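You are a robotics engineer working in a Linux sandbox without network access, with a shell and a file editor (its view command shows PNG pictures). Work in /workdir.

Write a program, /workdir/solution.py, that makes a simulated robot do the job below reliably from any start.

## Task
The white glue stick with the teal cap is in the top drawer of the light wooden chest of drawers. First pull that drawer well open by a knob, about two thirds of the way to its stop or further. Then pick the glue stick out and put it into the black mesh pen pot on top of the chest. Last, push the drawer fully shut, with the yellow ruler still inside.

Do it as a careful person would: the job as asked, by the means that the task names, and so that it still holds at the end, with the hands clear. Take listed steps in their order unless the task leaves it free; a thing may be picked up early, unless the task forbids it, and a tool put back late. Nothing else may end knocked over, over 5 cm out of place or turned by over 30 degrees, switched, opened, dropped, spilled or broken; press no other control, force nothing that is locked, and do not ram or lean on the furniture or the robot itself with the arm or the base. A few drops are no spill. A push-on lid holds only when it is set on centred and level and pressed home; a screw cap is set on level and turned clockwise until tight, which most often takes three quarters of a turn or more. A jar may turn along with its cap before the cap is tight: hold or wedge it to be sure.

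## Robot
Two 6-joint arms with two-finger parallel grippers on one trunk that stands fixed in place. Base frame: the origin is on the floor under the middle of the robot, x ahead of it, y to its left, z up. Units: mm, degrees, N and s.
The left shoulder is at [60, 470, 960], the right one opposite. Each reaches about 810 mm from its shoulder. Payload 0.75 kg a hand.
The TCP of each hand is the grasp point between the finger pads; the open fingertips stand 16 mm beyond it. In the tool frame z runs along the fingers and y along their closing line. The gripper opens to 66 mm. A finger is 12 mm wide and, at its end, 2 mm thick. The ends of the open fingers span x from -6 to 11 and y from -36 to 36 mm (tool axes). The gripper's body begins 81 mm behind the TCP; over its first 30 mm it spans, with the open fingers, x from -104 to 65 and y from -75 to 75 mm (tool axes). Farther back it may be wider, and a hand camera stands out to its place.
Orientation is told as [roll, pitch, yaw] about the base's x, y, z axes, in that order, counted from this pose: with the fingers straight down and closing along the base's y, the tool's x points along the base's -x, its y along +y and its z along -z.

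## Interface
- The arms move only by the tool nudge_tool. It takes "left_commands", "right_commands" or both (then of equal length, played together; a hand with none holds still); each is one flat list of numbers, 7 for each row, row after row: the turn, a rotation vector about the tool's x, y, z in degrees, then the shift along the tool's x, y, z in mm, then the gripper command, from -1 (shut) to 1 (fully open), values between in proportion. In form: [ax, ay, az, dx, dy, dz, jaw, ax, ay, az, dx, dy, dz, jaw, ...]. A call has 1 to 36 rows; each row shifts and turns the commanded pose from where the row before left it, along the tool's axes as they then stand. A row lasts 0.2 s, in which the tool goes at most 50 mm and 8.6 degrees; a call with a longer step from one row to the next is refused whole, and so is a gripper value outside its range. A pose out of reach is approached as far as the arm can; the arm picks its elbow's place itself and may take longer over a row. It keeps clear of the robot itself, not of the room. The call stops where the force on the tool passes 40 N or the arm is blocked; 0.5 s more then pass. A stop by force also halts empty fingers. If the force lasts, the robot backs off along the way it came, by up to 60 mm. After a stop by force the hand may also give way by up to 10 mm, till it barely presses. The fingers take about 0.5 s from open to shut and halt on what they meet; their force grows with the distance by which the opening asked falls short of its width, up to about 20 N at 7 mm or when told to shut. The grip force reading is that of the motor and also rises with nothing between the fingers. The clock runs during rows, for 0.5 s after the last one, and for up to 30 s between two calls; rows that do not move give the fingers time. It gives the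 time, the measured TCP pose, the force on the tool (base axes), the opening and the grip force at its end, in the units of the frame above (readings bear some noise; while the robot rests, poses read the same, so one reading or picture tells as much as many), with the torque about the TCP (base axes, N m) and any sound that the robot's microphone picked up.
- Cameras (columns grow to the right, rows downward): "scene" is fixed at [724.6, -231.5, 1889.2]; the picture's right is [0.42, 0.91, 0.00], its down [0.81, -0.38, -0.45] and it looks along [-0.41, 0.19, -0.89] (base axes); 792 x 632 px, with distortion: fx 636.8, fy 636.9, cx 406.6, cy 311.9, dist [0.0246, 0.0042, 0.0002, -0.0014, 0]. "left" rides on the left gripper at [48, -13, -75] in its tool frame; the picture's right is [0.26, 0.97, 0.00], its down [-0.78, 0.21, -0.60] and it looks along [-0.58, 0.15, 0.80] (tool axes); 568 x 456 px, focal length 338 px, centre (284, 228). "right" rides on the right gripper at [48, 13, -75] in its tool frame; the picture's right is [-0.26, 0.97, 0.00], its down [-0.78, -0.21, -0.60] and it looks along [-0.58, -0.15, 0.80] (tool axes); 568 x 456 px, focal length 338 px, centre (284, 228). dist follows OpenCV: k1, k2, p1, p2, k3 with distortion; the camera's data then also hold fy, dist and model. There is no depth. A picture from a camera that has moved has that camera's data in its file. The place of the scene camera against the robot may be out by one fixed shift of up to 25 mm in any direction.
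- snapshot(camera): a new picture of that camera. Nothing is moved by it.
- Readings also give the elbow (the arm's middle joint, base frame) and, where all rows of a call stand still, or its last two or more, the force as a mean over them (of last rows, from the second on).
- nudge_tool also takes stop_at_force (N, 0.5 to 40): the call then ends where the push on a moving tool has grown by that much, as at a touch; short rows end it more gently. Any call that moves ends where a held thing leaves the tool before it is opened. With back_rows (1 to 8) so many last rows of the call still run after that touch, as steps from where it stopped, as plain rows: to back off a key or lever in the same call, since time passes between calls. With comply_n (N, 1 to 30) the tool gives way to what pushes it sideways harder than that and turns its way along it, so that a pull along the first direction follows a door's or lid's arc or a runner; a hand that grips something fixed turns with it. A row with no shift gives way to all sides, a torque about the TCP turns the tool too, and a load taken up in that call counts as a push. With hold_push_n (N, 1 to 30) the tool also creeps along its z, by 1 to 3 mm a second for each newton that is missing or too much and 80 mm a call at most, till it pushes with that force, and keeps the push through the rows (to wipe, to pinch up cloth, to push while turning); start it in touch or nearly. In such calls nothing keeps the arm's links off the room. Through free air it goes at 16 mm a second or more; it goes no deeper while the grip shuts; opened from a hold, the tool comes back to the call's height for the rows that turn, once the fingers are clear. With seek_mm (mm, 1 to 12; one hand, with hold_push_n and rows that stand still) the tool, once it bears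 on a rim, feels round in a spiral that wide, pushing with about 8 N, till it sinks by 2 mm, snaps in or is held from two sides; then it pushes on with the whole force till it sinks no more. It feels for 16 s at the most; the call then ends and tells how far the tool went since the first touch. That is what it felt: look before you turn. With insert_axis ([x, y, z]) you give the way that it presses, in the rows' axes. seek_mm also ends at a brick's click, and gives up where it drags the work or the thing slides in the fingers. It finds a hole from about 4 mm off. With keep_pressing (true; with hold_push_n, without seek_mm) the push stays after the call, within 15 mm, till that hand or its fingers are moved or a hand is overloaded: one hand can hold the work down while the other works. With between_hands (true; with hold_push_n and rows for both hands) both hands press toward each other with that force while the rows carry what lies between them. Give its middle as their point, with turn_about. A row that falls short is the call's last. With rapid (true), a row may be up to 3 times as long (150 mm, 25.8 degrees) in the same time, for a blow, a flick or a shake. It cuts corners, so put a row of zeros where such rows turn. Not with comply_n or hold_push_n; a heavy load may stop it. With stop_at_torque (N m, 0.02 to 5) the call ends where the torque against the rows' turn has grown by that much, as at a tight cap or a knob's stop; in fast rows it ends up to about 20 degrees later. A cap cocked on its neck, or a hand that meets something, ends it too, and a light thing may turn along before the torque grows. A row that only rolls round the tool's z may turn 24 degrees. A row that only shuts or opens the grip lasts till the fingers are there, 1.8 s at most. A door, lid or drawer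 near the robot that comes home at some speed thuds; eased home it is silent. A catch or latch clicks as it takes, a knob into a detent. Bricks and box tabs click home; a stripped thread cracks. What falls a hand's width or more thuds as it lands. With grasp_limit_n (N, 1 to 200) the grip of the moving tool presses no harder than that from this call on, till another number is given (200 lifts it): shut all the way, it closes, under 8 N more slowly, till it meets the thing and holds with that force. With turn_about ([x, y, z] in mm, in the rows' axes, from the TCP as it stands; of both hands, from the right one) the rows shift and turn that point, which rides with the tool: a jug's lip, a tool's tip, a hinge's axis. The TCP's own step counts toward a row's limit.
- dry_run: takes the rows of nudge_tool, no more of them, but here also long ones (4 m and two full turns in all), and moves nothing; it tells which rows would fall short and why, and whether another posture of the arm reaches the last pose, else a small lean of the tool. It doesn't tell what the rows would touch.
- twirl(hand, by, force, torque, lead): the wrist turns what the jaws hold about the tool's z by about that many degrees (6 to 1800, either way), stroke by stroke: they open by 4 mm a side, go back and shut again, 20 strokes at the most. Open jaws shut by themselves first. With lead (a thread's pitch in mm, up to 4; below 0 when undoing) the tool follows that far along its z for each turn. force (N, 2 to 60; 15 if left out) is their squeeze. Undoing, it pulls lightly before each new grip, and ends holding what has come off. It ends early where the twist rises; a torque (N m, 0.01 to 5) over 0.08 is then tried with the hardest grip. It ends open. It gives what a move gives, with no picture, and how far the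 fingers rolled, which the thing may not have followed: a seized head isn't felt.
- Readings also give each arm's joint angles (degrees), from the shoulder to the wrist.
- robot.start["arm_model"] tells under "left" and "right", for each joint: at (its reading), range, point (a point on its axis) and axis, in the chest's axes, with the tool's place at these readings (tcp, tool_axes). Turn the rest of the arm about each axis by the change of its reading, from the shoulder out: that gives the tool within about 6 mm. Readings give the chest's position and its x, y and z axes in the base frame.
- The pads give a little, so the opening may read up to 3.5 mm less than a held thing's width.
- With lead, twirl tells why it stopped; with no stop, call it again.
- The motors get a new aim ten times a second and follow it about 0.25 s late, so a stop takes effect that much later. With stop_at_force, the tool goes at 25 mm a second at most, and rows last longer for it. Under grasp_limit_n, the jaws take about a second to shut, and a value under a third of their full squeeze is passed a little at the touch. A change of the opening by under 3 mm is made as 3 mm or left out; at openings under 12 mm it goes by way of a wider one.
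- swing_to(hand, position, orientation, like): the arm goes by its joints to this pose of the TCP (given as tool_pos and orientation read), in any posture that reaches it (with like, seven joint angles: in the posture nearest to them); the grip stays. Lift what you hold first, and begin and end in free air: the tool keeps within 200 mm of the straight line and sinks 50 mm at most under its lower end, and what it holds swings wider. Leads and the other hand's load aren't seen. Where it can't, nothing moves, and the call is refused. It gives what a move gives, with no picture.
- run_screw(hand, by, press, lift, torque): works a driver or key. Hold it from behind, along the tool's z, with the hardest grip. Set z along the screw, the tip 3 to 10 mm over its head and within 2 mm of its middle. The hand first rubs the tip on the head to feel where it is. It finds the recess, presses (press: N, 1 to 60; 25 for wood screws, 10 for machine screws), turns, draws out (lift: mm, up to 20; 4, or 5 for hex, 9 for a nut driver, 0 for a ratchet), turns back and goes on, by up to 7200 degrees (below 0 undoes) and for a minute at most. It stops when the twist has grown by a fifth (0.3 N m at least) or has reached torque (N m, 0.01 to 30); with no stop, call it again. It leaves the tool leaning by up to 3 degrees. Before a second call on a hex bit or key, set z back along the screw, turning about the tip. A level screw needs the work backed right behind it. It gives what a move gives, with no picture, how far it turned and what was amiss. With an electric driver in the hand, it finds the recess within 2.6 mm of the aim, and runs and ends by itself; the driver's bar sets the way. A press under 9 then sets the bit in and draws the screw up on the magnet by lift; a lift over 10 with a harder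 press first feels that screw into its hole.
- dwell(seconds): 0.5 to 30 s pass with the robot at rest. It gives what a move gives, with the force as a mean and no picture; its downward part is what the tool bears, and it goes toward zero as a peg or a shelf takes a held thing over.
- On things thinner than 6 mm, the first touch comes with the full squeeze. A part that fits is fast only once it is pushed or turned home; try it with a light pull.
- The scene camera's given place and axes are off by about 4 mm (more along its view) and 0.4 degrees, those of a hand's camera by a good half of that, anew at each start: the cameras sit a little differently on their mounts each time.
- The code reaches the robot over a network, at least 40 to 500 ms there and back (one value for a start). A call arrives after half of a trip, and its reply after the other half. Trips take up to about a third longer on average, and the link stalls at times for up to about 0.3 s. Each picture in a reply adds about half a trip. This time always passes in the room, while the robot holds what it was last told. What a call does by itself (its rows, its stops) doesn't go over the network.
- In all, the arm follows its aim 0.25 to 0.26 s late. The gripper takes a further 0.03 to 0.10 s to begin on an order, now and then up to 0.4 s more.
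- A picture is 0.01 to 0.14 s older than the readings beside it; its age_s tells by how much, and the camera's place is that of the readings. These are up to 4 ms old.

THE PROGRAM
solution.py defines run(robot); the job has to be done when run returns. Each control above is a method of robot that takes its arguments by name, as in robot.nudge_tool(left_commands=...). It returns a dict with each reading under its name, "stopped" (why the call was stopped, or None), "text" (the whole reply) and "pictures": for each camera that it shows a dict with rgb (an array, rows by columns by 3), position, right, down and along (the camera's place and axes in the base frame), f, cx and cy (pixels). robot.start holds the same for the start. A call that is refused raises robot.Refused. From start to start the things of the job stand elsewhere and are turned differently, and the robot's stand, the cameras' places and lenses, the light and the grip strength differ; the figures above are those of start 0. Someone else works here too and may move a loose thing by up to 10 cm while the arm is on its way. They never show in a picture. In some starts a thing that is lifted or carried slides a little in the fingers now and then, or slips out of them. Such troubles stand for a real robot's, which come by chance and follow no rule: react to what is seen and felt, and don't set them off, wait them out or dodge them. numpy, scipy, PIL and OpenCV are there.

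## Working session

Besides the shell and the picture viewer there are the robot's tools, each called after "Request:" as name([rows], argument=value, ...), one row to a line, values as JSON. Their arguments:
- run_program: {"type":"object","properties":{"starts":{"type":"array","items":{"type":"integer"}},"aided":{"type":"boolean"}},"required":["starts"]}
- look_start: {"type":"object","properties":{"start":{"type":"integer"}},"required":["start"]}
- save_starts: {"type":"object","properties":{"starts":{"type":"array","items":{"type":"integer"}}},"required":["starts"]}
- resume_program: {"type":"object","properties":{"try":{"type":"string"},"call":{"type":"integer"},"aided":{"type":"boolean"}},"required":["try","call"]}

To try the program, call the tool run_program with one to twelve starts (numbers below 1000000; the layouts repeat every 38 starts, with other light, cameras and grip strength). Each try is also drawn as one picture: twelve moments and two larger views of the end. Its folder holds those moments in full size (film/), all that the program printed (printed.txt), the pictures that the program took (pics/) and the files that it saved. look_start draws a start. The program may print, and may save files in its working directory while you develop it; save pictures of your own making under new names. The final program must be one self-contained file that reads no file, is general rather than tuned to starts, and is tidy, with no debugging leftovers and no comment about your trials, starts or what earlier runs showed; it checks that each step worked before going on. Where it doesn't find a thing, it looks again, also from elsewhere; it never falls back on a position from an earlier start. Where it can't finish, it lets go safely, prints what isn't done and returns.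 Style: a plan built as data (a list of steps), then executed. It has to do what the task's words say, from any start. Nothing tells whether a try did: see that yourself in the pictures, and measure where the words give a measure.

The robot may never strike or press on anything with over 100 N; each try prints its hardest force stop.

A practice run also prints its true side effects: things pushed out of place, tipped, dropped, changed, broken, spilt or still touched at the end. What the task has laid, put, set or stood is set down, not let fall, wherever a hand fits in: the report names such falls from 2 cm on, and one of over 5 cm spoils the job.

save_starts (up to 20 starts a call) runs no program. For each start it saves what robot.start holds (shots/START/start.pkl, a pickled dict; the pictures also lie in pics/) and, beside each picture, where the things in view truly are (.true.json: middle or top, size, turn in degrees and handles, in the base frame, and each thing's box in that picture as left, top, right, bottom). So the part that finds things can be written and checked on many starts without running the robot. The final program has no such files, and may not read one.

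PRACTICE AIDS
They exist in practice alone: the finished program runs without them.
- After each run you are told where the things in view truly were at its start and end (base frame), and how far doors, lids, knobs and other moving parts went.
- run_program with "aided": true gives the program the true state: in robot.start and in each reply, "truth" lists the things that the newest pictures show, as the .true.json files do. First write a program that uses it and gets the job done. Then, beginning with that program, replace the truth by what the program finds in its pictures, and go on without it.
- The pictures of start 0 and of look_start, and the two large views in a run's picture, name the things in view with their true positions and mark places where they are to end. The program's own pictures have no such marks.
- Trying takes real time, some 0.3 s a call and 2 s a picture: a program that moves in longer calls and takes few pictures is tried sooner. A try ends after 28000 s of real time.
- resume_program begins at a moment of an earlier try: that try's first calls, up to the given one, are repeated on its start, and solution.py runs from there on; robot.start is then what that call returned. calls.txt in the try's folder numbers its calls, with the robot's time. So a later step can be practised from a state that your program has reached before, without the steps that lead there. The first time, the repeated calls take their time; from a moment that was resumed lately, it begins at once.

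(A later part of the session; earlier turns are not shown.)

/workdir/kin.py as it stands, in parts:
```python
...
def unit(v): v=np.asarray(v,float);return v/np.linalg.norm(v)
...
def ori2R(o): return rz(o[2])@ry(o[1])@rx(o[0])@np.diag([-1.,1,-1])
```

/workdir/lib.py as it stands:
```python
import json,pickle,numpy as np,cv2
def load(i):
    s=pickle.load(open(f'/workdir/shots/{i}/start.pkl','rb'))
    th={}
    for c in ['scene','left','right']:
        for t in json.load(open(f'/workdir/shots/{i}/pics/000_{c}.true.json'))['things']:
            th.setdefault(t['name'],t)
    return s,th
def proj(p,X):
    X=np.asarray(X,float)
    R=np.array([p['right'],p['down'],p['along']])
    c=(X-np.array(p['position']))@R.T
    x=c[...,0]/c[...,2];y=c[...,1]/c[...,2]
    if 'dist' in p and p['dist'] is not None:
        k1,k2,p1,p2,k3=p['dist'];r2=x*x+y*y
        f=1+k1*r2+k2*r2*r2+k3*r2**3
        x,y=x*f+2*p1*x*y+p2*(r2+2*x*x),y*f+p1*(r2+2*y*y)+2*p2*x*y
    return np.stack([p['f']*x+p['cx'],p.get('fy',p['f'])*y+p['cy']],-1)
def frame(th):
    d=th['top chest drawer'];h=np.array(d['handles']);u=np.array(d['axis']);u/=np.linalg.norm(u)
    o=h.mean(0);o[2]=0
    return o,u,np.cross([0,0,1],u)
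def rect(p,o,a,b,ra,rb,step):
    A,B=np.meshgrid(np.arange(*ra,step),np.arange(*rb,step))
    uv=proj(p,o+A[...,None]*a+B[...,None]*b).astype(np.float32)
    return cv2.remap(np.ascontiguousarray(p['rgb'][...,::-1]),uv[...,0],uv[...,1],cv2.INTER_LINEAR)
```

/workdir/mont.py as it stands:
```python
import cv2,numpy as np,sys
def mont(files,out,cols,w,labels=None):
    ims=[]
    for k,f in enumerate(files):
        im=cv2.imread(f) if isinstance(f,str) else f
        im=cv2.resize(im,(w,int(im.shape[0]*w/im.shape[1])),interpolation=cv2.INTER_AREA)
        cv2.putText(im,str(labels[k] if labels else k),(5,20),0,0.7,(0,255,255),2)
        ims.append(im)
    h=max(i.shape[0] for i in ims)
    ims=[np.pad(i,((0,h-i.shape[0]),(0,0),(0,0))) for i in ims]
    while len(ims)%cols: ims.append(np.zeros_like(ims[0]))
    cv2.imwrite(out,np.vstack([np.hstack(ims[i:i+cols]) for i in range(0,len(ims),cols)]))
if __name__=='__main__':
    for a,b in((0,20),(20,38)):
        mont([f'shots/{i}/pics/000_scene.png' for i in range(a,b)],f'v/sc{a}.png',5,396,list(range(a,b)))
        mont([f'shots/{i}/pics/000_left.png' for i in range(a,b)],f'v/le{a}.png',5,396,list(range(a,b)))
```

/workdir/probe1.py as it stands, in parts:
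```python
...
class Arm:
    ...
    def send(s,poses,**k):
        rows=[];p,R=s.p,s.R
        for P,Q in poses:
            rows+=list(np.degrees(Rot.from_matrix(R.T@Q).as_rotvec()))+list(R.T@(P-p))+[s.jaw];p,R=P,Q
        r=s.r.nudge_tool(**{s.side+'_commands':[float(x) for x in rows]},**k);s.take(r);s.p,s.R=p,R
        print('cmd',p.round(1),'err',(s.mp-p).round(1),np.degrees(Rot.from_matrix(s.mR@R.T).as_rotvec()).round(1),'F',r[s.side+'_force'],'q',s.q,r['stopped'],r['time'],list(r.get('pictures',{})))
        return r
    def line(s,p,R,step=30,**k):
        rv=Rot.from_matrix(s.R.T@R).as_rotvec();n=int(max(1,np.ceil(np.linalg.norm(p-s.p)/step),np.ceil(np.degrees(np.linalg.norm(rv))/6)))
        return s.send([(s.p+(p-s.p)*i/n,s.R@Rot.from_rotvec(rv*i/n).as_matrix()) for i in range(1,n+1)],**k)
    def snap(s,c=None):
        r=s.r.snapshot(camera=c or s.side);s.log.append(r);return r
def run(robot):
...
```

View /workdir/v/a.png

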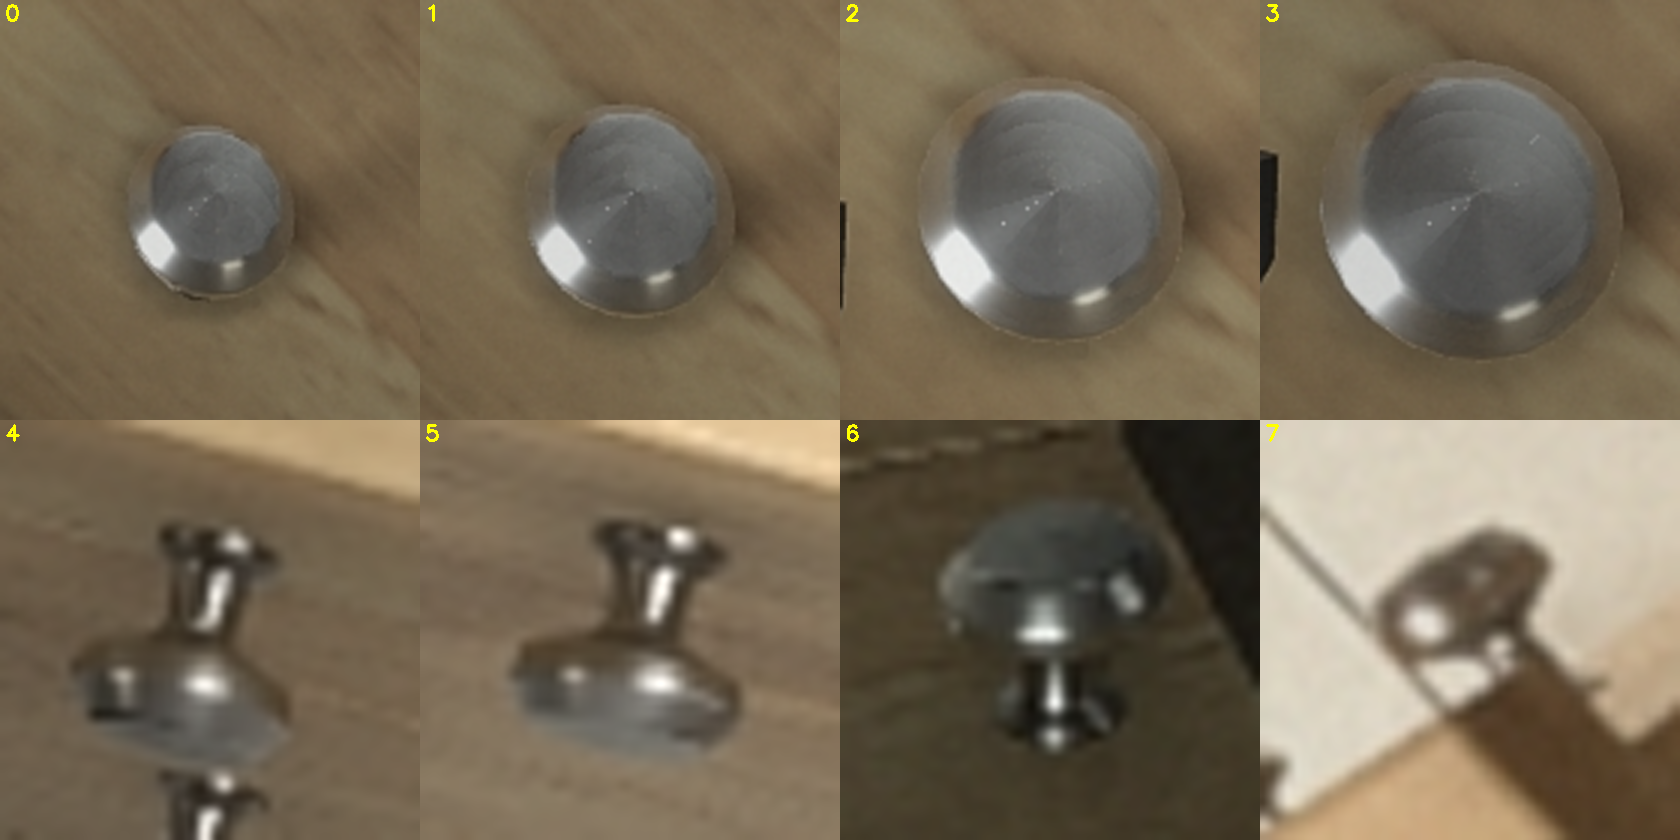

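```bash
cd /workdir; cat > t4.py <<'E'
from lib import *
from kin import *
from mont import mont
log=pickle.load(open('runs/005_start4/probe1.pkl','rb'))
def grid(im,f,step=50):
    im=cv2.resize(np.ascontiguousarray(im[...,::-1]),None,fx=f,fy=f,interpolation=cv2.INTER_CUBIC)
    return im
s,th=load(7)
a=grid(log[1]['pictures']['left']['rgb'],1.7);b=grid(s['pictures']['left']['rgb'],1.7)
cv2.imwrite('v/a.png',(255*(np.hstack([a,b])/255.)**.7).astype(np.uint8))
E
python3 t4.py
```

```text
(no output)
```

View /workdir/v/a.png

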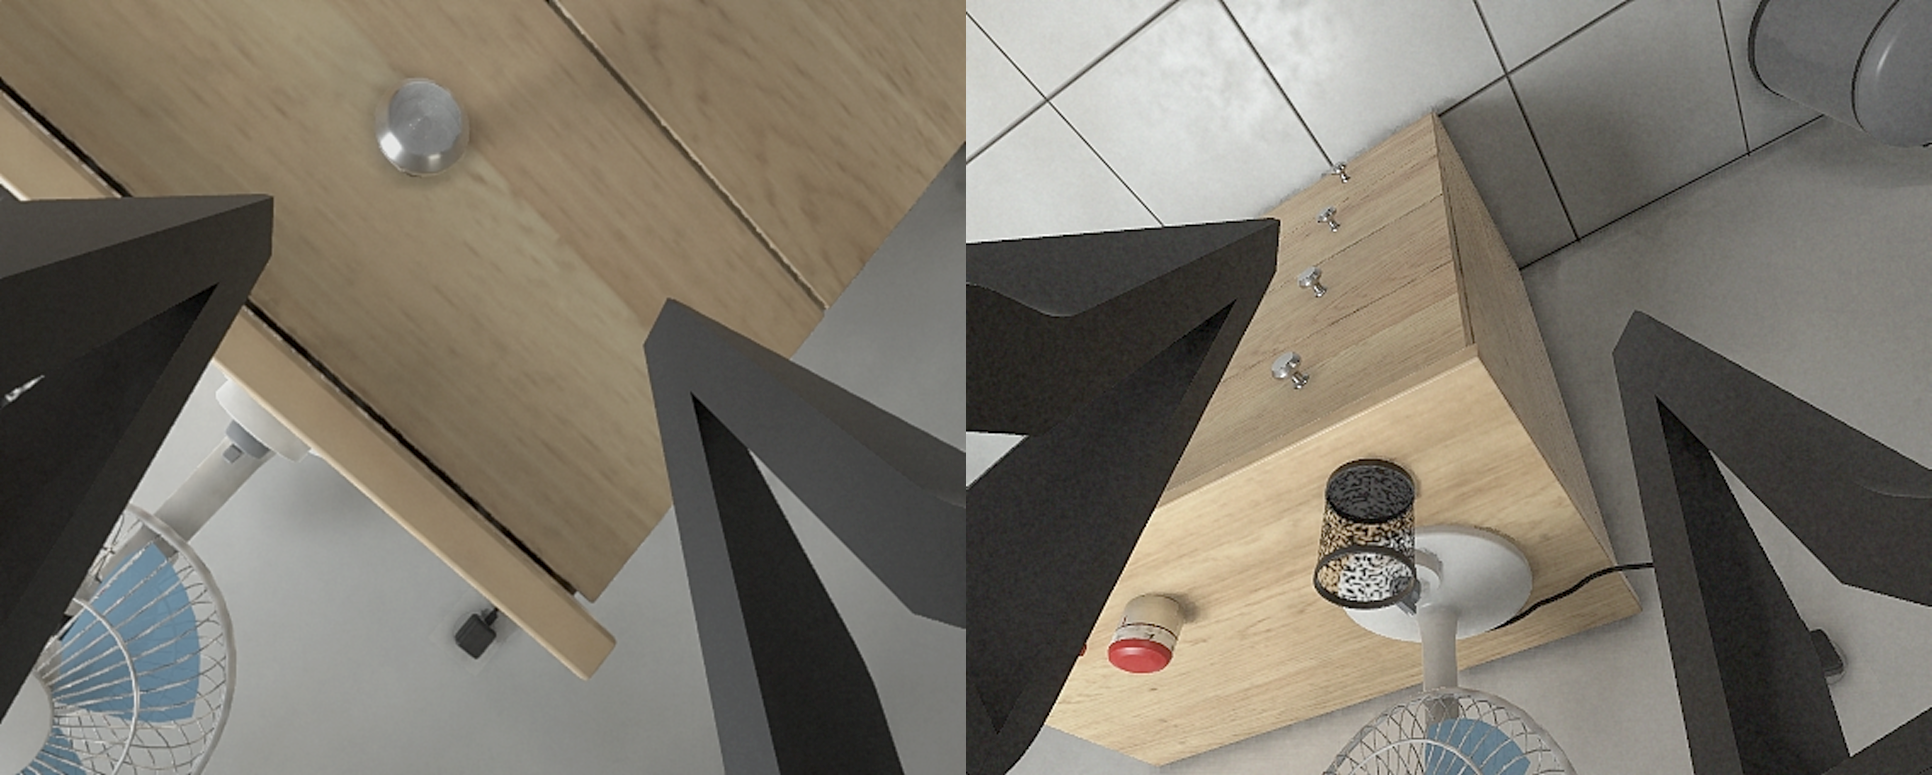

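```bash
cd /workdir; python3 - <<'E'
s=open('probe1.py').read()
s=s[:s.index('def run')].replace("s.q,r['stopped']","s.q.round(0).tolist(),r[s.side+'_grip_width'],r[s.side+'_gripper_force'],r['stopped']").replace("s.log.append(r)","r['read']=s.last;s.log.append(r)")
open('base.py','w').write(s)
E
cat > probe2.py <<'E'
def run(robot):
    a=Arm(robot,'left')
    d=[t for t in robot.start['truth'] if t['name']=='top chest drawer'][0]
    K=np.array(d['handles'][0]);u=unit(d['axis']);up=np.array([0,0,1.]);v=np.cross(up,u)
    def ori(al,ph):
        rad=np.cos(np.radians(ph))*up+np.sin(np.radians(ph))*v
        z=-u*np.cos(np.radians(al))-rad*np.sin(np.radians(al));y=unit(np.cross(rad,-u));return np.column_stack([np.cross(y,z),y,z])
    R=ori(35,-30)
    a.line(K-R[:,2]*150+up*150,R)
    for dist in (150,100,60,40):
        a.line(K-R[:,2]*dist,R);a.send([(a.p,a.R)]*2)
    p=a.snap()['pictures']['left']
    K2=p['position']+112*(p['along']+p['right']*(225.5-284)/p['f']+p['down']*(134-228)/p['f']);print(K2,K2-K)
    a.line(K2-R[:,2]*20,R,step=10);a.snap()
    a.line(K2,R,step=5);a.snap()
    a.jaw=-1;a.send([(a.p,a.R)]*4);a.snap()
    for t in (20,60,120,180,250):
        a.line(K2+u*t,R,step=10);r=a.snap();print([x['now'] for x in r['truth'] if x['name']=='top chest drawer'])
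    a.jaw=1;a.send([(a.p,a.R)]*4);a.snap()
    a.line(a.p-R[:,2]*50,R);a.snap()
    a.line(a.p+up*200,R);a.snap()
    r=a.snap('scene');print(r['truth'])
    for P,o in (((380,150,1080),(0,0,0)),((380,100,1050),(0,15,-45)),((450,50,1000),(0,0,-45)),((450,150,1000),(0,10,45))):
        a.line(np.array(P,float),ori2R(o));a.send([(a.p,a.R)]*2);a.snap()
    for j in (0.3,-0.4,-1):
        a.jaw=j;a.send([(a.p,a.R)]*4);a.snap()
    a.snap('scene')
    pickle.dump(a.log,open('probe.pkl','wb'))
E
cat kin.py base.py probe2.py > solution.py
```

```text
(no output)
```

Request:
run_program(starts=[4], aided=true)

```text
start 4: the program ran to its end; ended at 51 s after 52 calls; force stops 0; side effects: none; picture: runs/006_start4/film.png
truly, at the start (base frame, mm): top chest drawer middle [853.0, 217.0, 767.0], slid to 0.0 (shut 0.0, open 343.0); pen pot middle [710.0, 235.0, 949.0], turned 105.0 degrees
truly, at the end (base frame, mm): top chest drawer middle [743.0, 106.0, 767.0], slid to 156.0 (shut 0.0, open 343.0); glue stick middle [617.0, 223.0, 779.0], turned 159.0 degrees; pen pot middle [710.0, 235.0, 949.0], turned 105.0 degrees; desk fan speed dial middle [716.0, 391.0, 947.0], turned to 0.0 degrees (shut 0.0, open 120.0); desk fan vanes middle [736.0, 411.0, 1165.0], turned to 0.0 degrees (shut 0.0, open 180.0); desk fan middle [766.0, 440.0, 1099.0], turned -45.0 degrees; dial middle [868.0, 147.0, 948.0], turned to 0.0 degrees (shut 0.0, open 355.0)
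truly, parts that move: top chest drawer slides from 0 (shut) to 343 (open) mm: 0 at the start, 0 to 156 on the way, 156 at the end; desk fan speed dial turns from 0 (shut) to 120 (open) degrees: 0 at the start, 0 to 0 on the way, 0 at the end; desk fan vanes turns from 0 (shut) to 180 (open) degrees: 0 at the start, 0 to 0 on the way, 0 at the end; dial turns from 0 (shut) to 355 (open) degrees: 0 at the start, 0 to 0 on the way, 0 at the end; second chest drawer slides from 0 (shut) to 343 (open) mm: 0 at the start, 0 to 0 on the way, 0 at the end
md [416.1  44.  798.2] err [27.5 27.9  1.1] [-0.1  0.1  0. ] F [-5.2, 11.1, 0.8] q [64.0, 56.0, 70.0, -65.0, 73.0, 158.0] 65.9 0.0 None 27.3 []
cmd [377.   25.2 823. ] err [ 27.9  31.9 -13.3] [1.3 0.4 0.1] F [4.1, -5.9, -9.5] q [69.0, 55.0, 70.0, -62.0, 77.0, 157.0] 65.9 0.2 None 28.4 []
cmd [ 377.    25.2 1023. ] err [ 28.4  28.4 -12.6] [ 1.3  0.3 -0.1] F [1.6, 0.2, -7.2] q [69.0, 38.0, 61.0, -60.0, 90.0, 134.0] 65.9 0.2 None 30.6 []
[{'name': 'top chest drawer', 'centre': [743.0, 106.0, 767.0], 'handles': [[480.0, 128.0, 786.0], [764.0, -156.0, 786.0]], 'moves': 'slides', 'axis': [-0.71, -0.71, 0.0], 'now': 156.0, 'shut_open': [0.0, 343.0]}, {'name': 'glue stick', 'centre': [617.0, 223.0, 779.0], 'size': [25.0, 24.0, 97.0], 'yaw': 159.0, 'tilt': 0, 'foot_top_z': [730.0, 827.0]}, {'name': 'pen pot', 'centre': [710.0, 235.0, 949.0], 'size': [80.0, 80.0, 98.0], 'yaw': 105.0, 'tilt': 0, 'foot_top_z': [900.0, 998.0]}]
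cmd [ 380.  150. 1080.] err [24.8 30.2  7.1] [-0.9 -0.6  0.2] F [-15.2, 11.5, -9.0] q [40.0, 19.0, 59.0, 0.0, 101.0, 40.0] 65.9 0.1 None 34.2 []
cmd [ 380.  150. 1080.] err [25.  30.6  7.6] [-0.8 -0.2  0.1] F [-10.6, 8.5, -7.2] q [40.0, 19.0, 58.0, 0.0, 102.0, 40.0] 65.9 0.0 None 35.2 []
cmd [ 380.  100. 1050.] err [27.2 34.6 13.5] [-2.4 -2.5  5.1] F [-0.9, 1.2, 2.7] q [44.0, 43.0, 24.0, 1.0, 125.0, 4.0] 65.9 0.1 None 37.6 []
cmd [ 380.  100. 1050.] err [27.1 34.7 12.2] [-2.2 -2.4  5.1] F [-0.1, -0.3, 3.4] q [44.0, 43.0, 24.0, 1.0, 125.0, 4.0] 65.9 0.0 None 38.6 []
cmd [ 450.   50. 1000.] err [-10.   62.1  37.9] [3.3 3.5 4.4] F [-6.1, 4.5, -0.3] q [43.0, 50.0, 14.0, 0.0, 121.0, 3.0] 65.9 0.0 None 40.0 []
cmd [ 450.   50. 1000.] err [-9.8 62.1 35.2] [3.6 3.7 4.4] F [-4.7, 3.2, 0.0] q [43.0, 51.0, 13.0, 0.0, 121.0, 3.0] 65.9 0.1 None 41.0 []
cmd [ 450.  150. 1000.] err [-13.5  61.6  29. ] [4.5 5.2 4. ] F [20.1, -12.0, 4.7] q [31.0, 26.0, 60.0, 9.0, 103.0, 82.0] 65.9 0.0 None 44.9 []
cmd [ 450.  150. 1000.] err [-13.6  61.7  29.1] [4.6 5.3 4. ] F [17.9, -10.8, 4.9] q [31.0, 26.0, 60.0, 9.0, 103.0, 82.0] 65.9 0.2 None 45.9 []
cmd [ 450.  150. 1000.] err [-13.7  61.9  29.2] [4.6 5.3 4.5] F [19.3, -11.0, 5.4] q [31.0, 26.0, 60.0, 9.0, 103.0, 82.0] 42.9 0.1 None 47.6 []
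cmd [ 450.  150. 1000.] err [-14.   61.9  28.9] [4.5 5.2 4.6] F [20.0, -12.0, 6.7] q [31.0, 26.0, 60.0, 9.0, 102.0, 82.0] 19.9 0.1 None 49.4 []
cmd [ 450.  150. 1000.] err [-13.9  62.1  29.3] [4.6 5.  4.6] F [8.6, -4.2, -0.8] q [31.0, 26.0, 60.0, 9.0, 102.0, 82.0] 0.0 25.8 None 51.1 []
```

```bash
cd /workdir; head -22 runs/006_start4/printed.txt | cut -c1-200; python3 -c "
from mont import mont;import glob
f=sorted(glob.glob('runs/006_start4/pics/*.png'))[3:]
mont(f,'v/a.png',5,390,[x.split('/')[-1][:-4] for x in f])"
```

```text
cmd [ 472.7  181.5 1010.5] err [-2.2 -0.7 -1.6] [-0.4  0.7 -0.4] F [-7.8, 12.9, -0.6] q [55.0, 21.0, 90.0, -64.0, 71.0, 139.0] 65.9 0.0 None 3.5 []
cmd [472.7 181.5 860.5] err [ 0.5 -2.2  5.9] [-0.6 -0.1  0.5] F [1.2, -2.2, 5.6] q [55.0, 36.0, 96.0, -72.0, 64.0, 161.0] 65.9 0.1 None 5.1 []
cmd [472.7 181.5 860.5] err [ 0.4 -2.3  5. ] [-0.6 -0.1  0.4] F [0.0, -1.0, 5.0] q [55.0, 36.0, 96.0, -72.0, 64.0, 161.0] 65.9 0.1 None 6.1 []
cmd [511.8 200.4 835.7] err [-3.1 -1.8  2.8] [-0.   0.4  0.1] F [-8.5, 9.0, 4.9] q [50.0, 41.0, 94.0, -76.0, 60.0, 162.0] 65.9 0.0 None 7.0 []
cmd [511.8 200.4 835.7] err [-2.3 -2.1  2.3] [-0.1  0.3 -0.1] F [-8.4, 7.7, 5.9] q [50.0, 41.0, 94.0, -76.0, 60.0, 162.0] 65.9 0.0 None 8.1 []
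cmd [543.1 215.4 815.8] err [-5.3 -1.8  1.5] [-0.   0.4  0.1] F [-10.1, 7.6, 6.1] q [46.0, 44.0, 91.0, -79.0, 57.0, 162.0] 65.9 0.1 None 9.0 []
cmd [543.1 215.4 815.8] err [-4.6 -2.2  1.1] [-0.1  0.4  0. ] F [-9.9, 8.2, 5.8] q [46.0, 45.0, 91.0, -79.0, 57.0, 162.0] 65.9 0.1 None 10.0 []
cmd [558.7 222.9 805.9] err [-5.3 -1.5  0.6] [-0.1  0.4  0.1] F [-10.5, 7.7, 5.9] q [44.0, 47.0, 89.0, -80.0, 55.0, 162.0] 65.9 0.0 None 10.8 []
cmd [558.7 222.9 805.9] err [-4.6 -1.4  0.3] [-0.1  0.4  0.1] F [-10.1, 8.5, 6.8] q [44.0, 47.0, 89.0, -81.0, 55.0, 162.0] 65.9 0.1 None 11.8 []
[592.85093002 220.76887785 798.16241325] [  2.85093002 -17.23112215  12.16241325]
cmd [577.2 213.2 808.1] err [-3.5 -2.7  1.5] [-0.4  0.2 -0.1] F [-10.6, 10.2, 5.4] q [43.0, 49.0, 83.0, -79.0, 55.0, 158.0] 65.9 0.1 None 13.1 []
cmd [592.9 220.8 798.2] err [-3.3 -1.8  0.7] [-0.4  0.4  0.2] F [-13.7, 9.1, 6.9] q [41.0, 52.0, 80.0, -79.0, 54.0, 157.0] 65.9 0.0 None 14.7 []
cmd [592.9 220.8 798.2] err [-3.9  0.1 -2.6] [-0.1  0.9  0.6] F [-19.8, 13.6, 7.6] q [41.0, 52.0, 80.0, -79.0, 54.0, 157.0] 33.1 33.5 None 16.4 []
cmd [578.7 206.6 798.2] err [ 8.4 13.7 -1.9] [0.1 0.6 1. ] F [10.5, 9.3, 0.0] q [41.0, 52.0, 80.0, -79.0, 55.0, 157.0] 33.1 33.5 None 17.6 []
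[1.7]
cmd [550.4 178.3 798.2] err [10.4 15.6 -2. ] [0.1 0.3 1.3] F [8.1, 10.4, -0.7] q [46.0, 52.0, 80.0, -76.0, 58.0, 158.0] 33.1 32.6 None 19.2 []
[38.7]
cmd [508.  135.9 798.2] err [13.  18.9 -1.7] [0.  0.2 2.1] F [1.7, 19.3, 2.3] q [52.0, 53.0, 78.0, -72.0, 64.0, 159.0] 33.1 32.8 None 21.3 []
[94.8]
cmd [465.6  93.5 798.2] err [15.  21.9 -1.2] [ 0.2 -0.1  2.9] F [-1.0, 25.3, 5.3] q [58.0, 55.0, 74.0, -68.0, 70.0, 159.0] 33.1 32.8 None 23.4 []
[151.1]
cmd [416.1  44.  798.2] err [27.5 27.6  1.4] [-0.2  0.   0.2] F [-1.9, 2.2, 0.5] q [64.0, 56.0, 70.0, -65.0, 73.0, 158.0] 0.0 25.7 stopped in row 4 (left hand): the held thing left the tool; the comma
```

View /workdir/v/a.png

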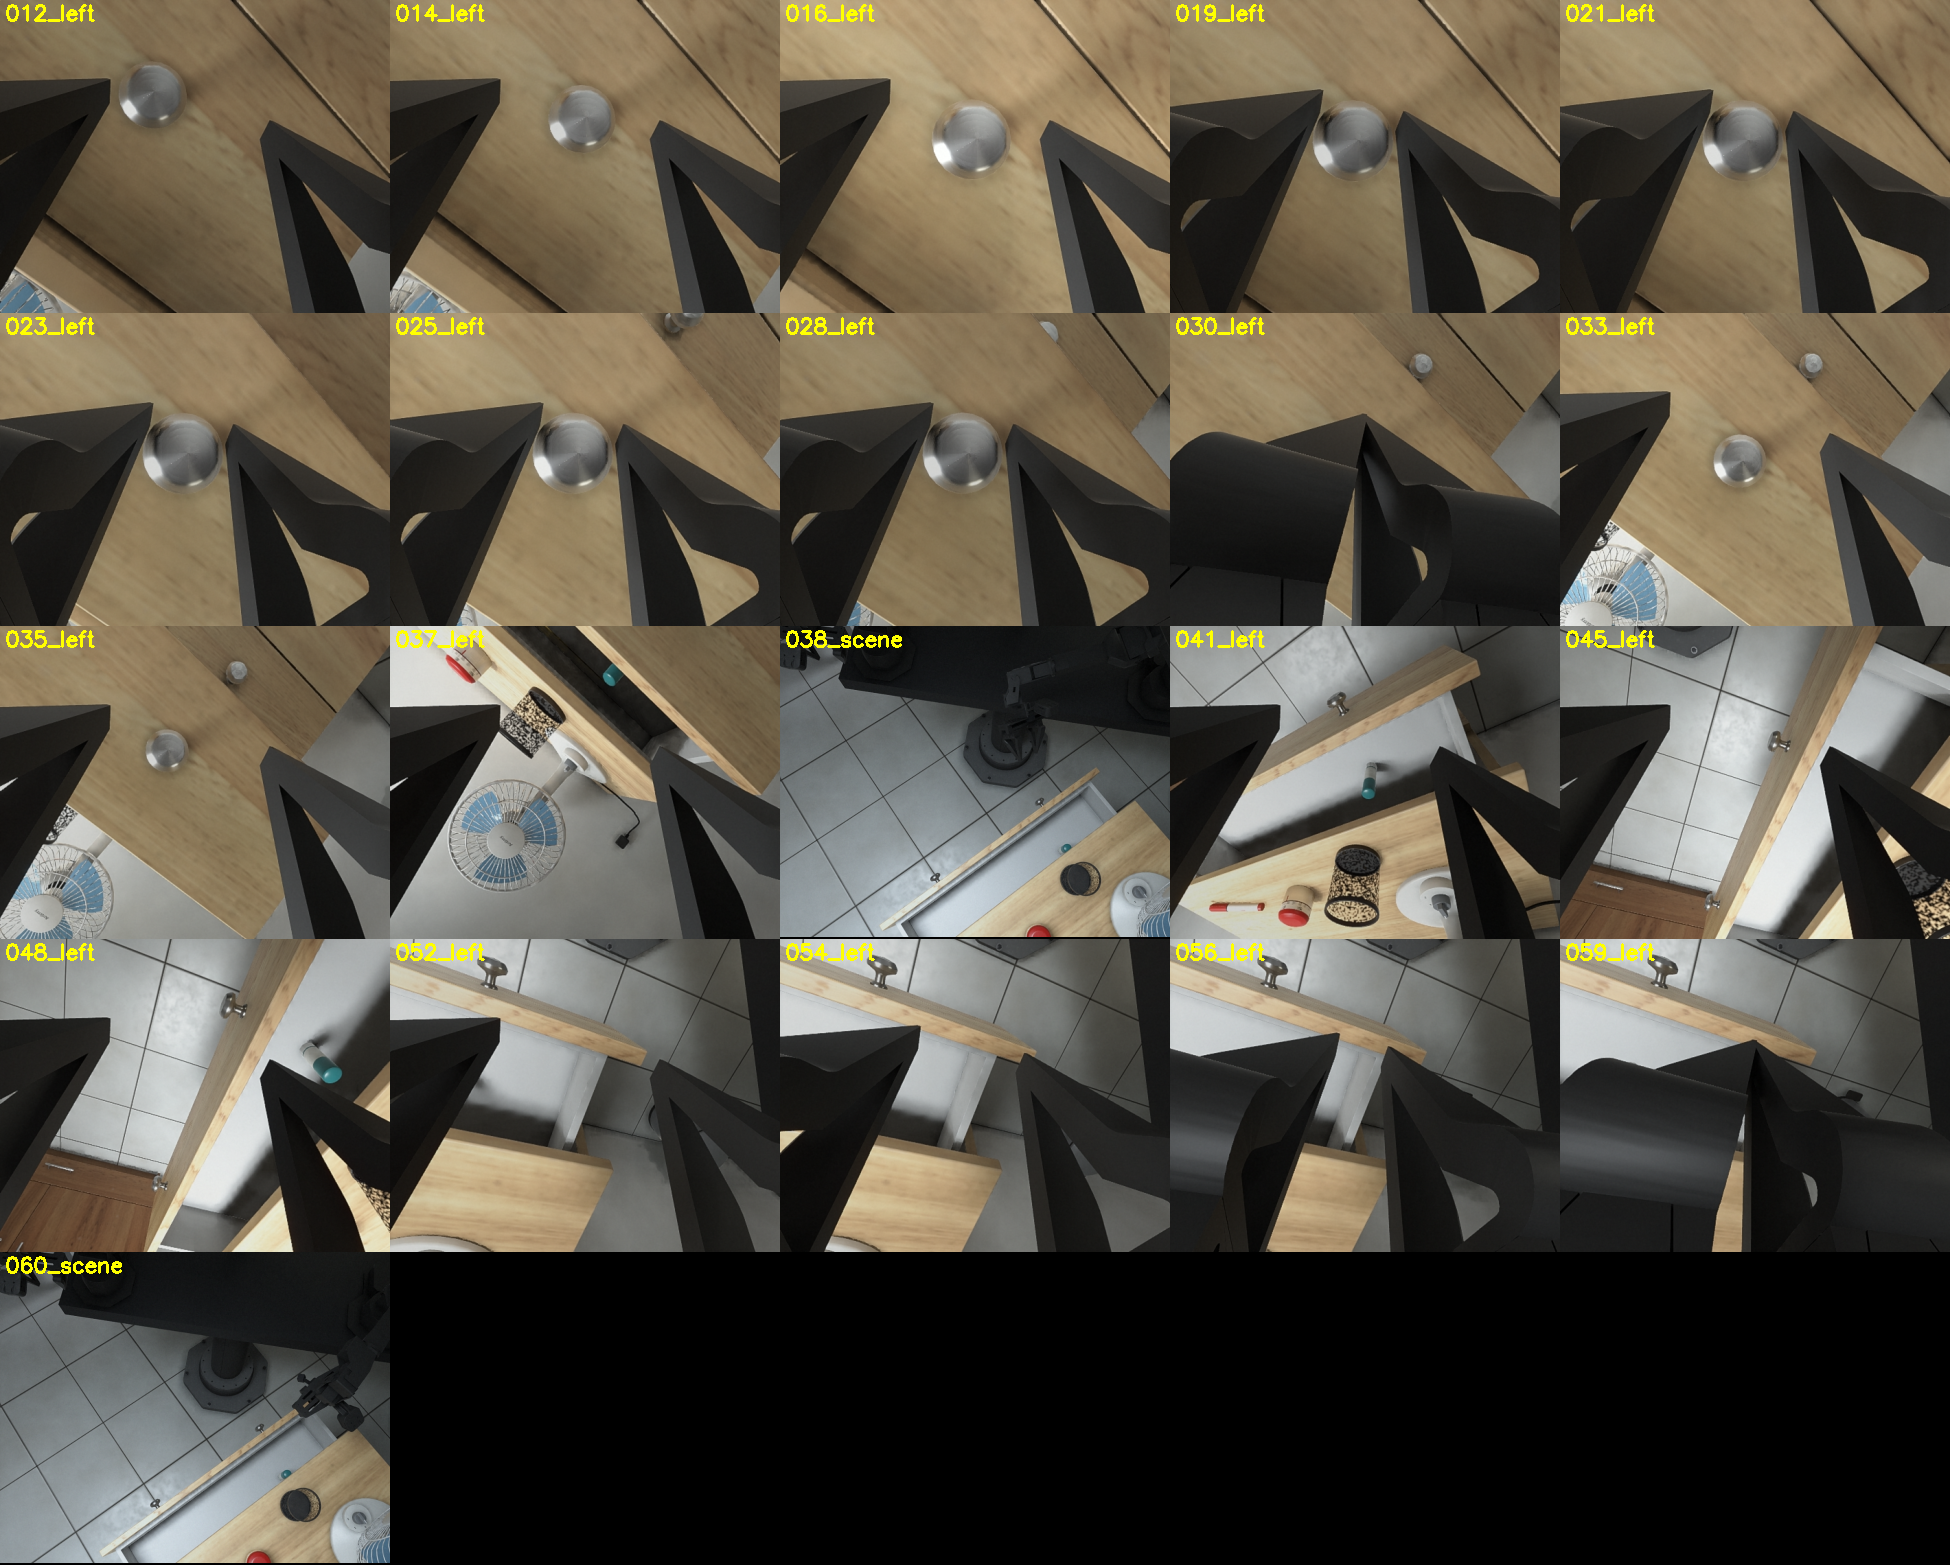

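```bash
cd /workdir; python3 - <<'E'
import cv2,numpy as np
f=['041_left','052_left','048_left','060_scene']
ims=[cv2.imread(f'runs/006_start4/pics/{x}.png') for x in f]
ims[3]=ims[3][632-456:,792-568-20:-20]
ims=[cv2.resize((255*(i/255.)**.7).astype(np.uint8),None,fx=1.6,fy=1.6,interpolation=cv2.INTER_CUBIC) for i in ims]
cv2.imwrite('v/a.png',np.vstack([np.hstack(ims[:2]),np.hstack(ims[2:])]))
E
grep -n "stopped" runs/006_start4/printed.txt | cut -c100-600
```

```text
70.0, -65.0, 73.0, 158.0] 0.0 25.7 stopped in row 4 (left hand): the held thing left the tool; the commanded pose is now the measured one 25.4 []
```

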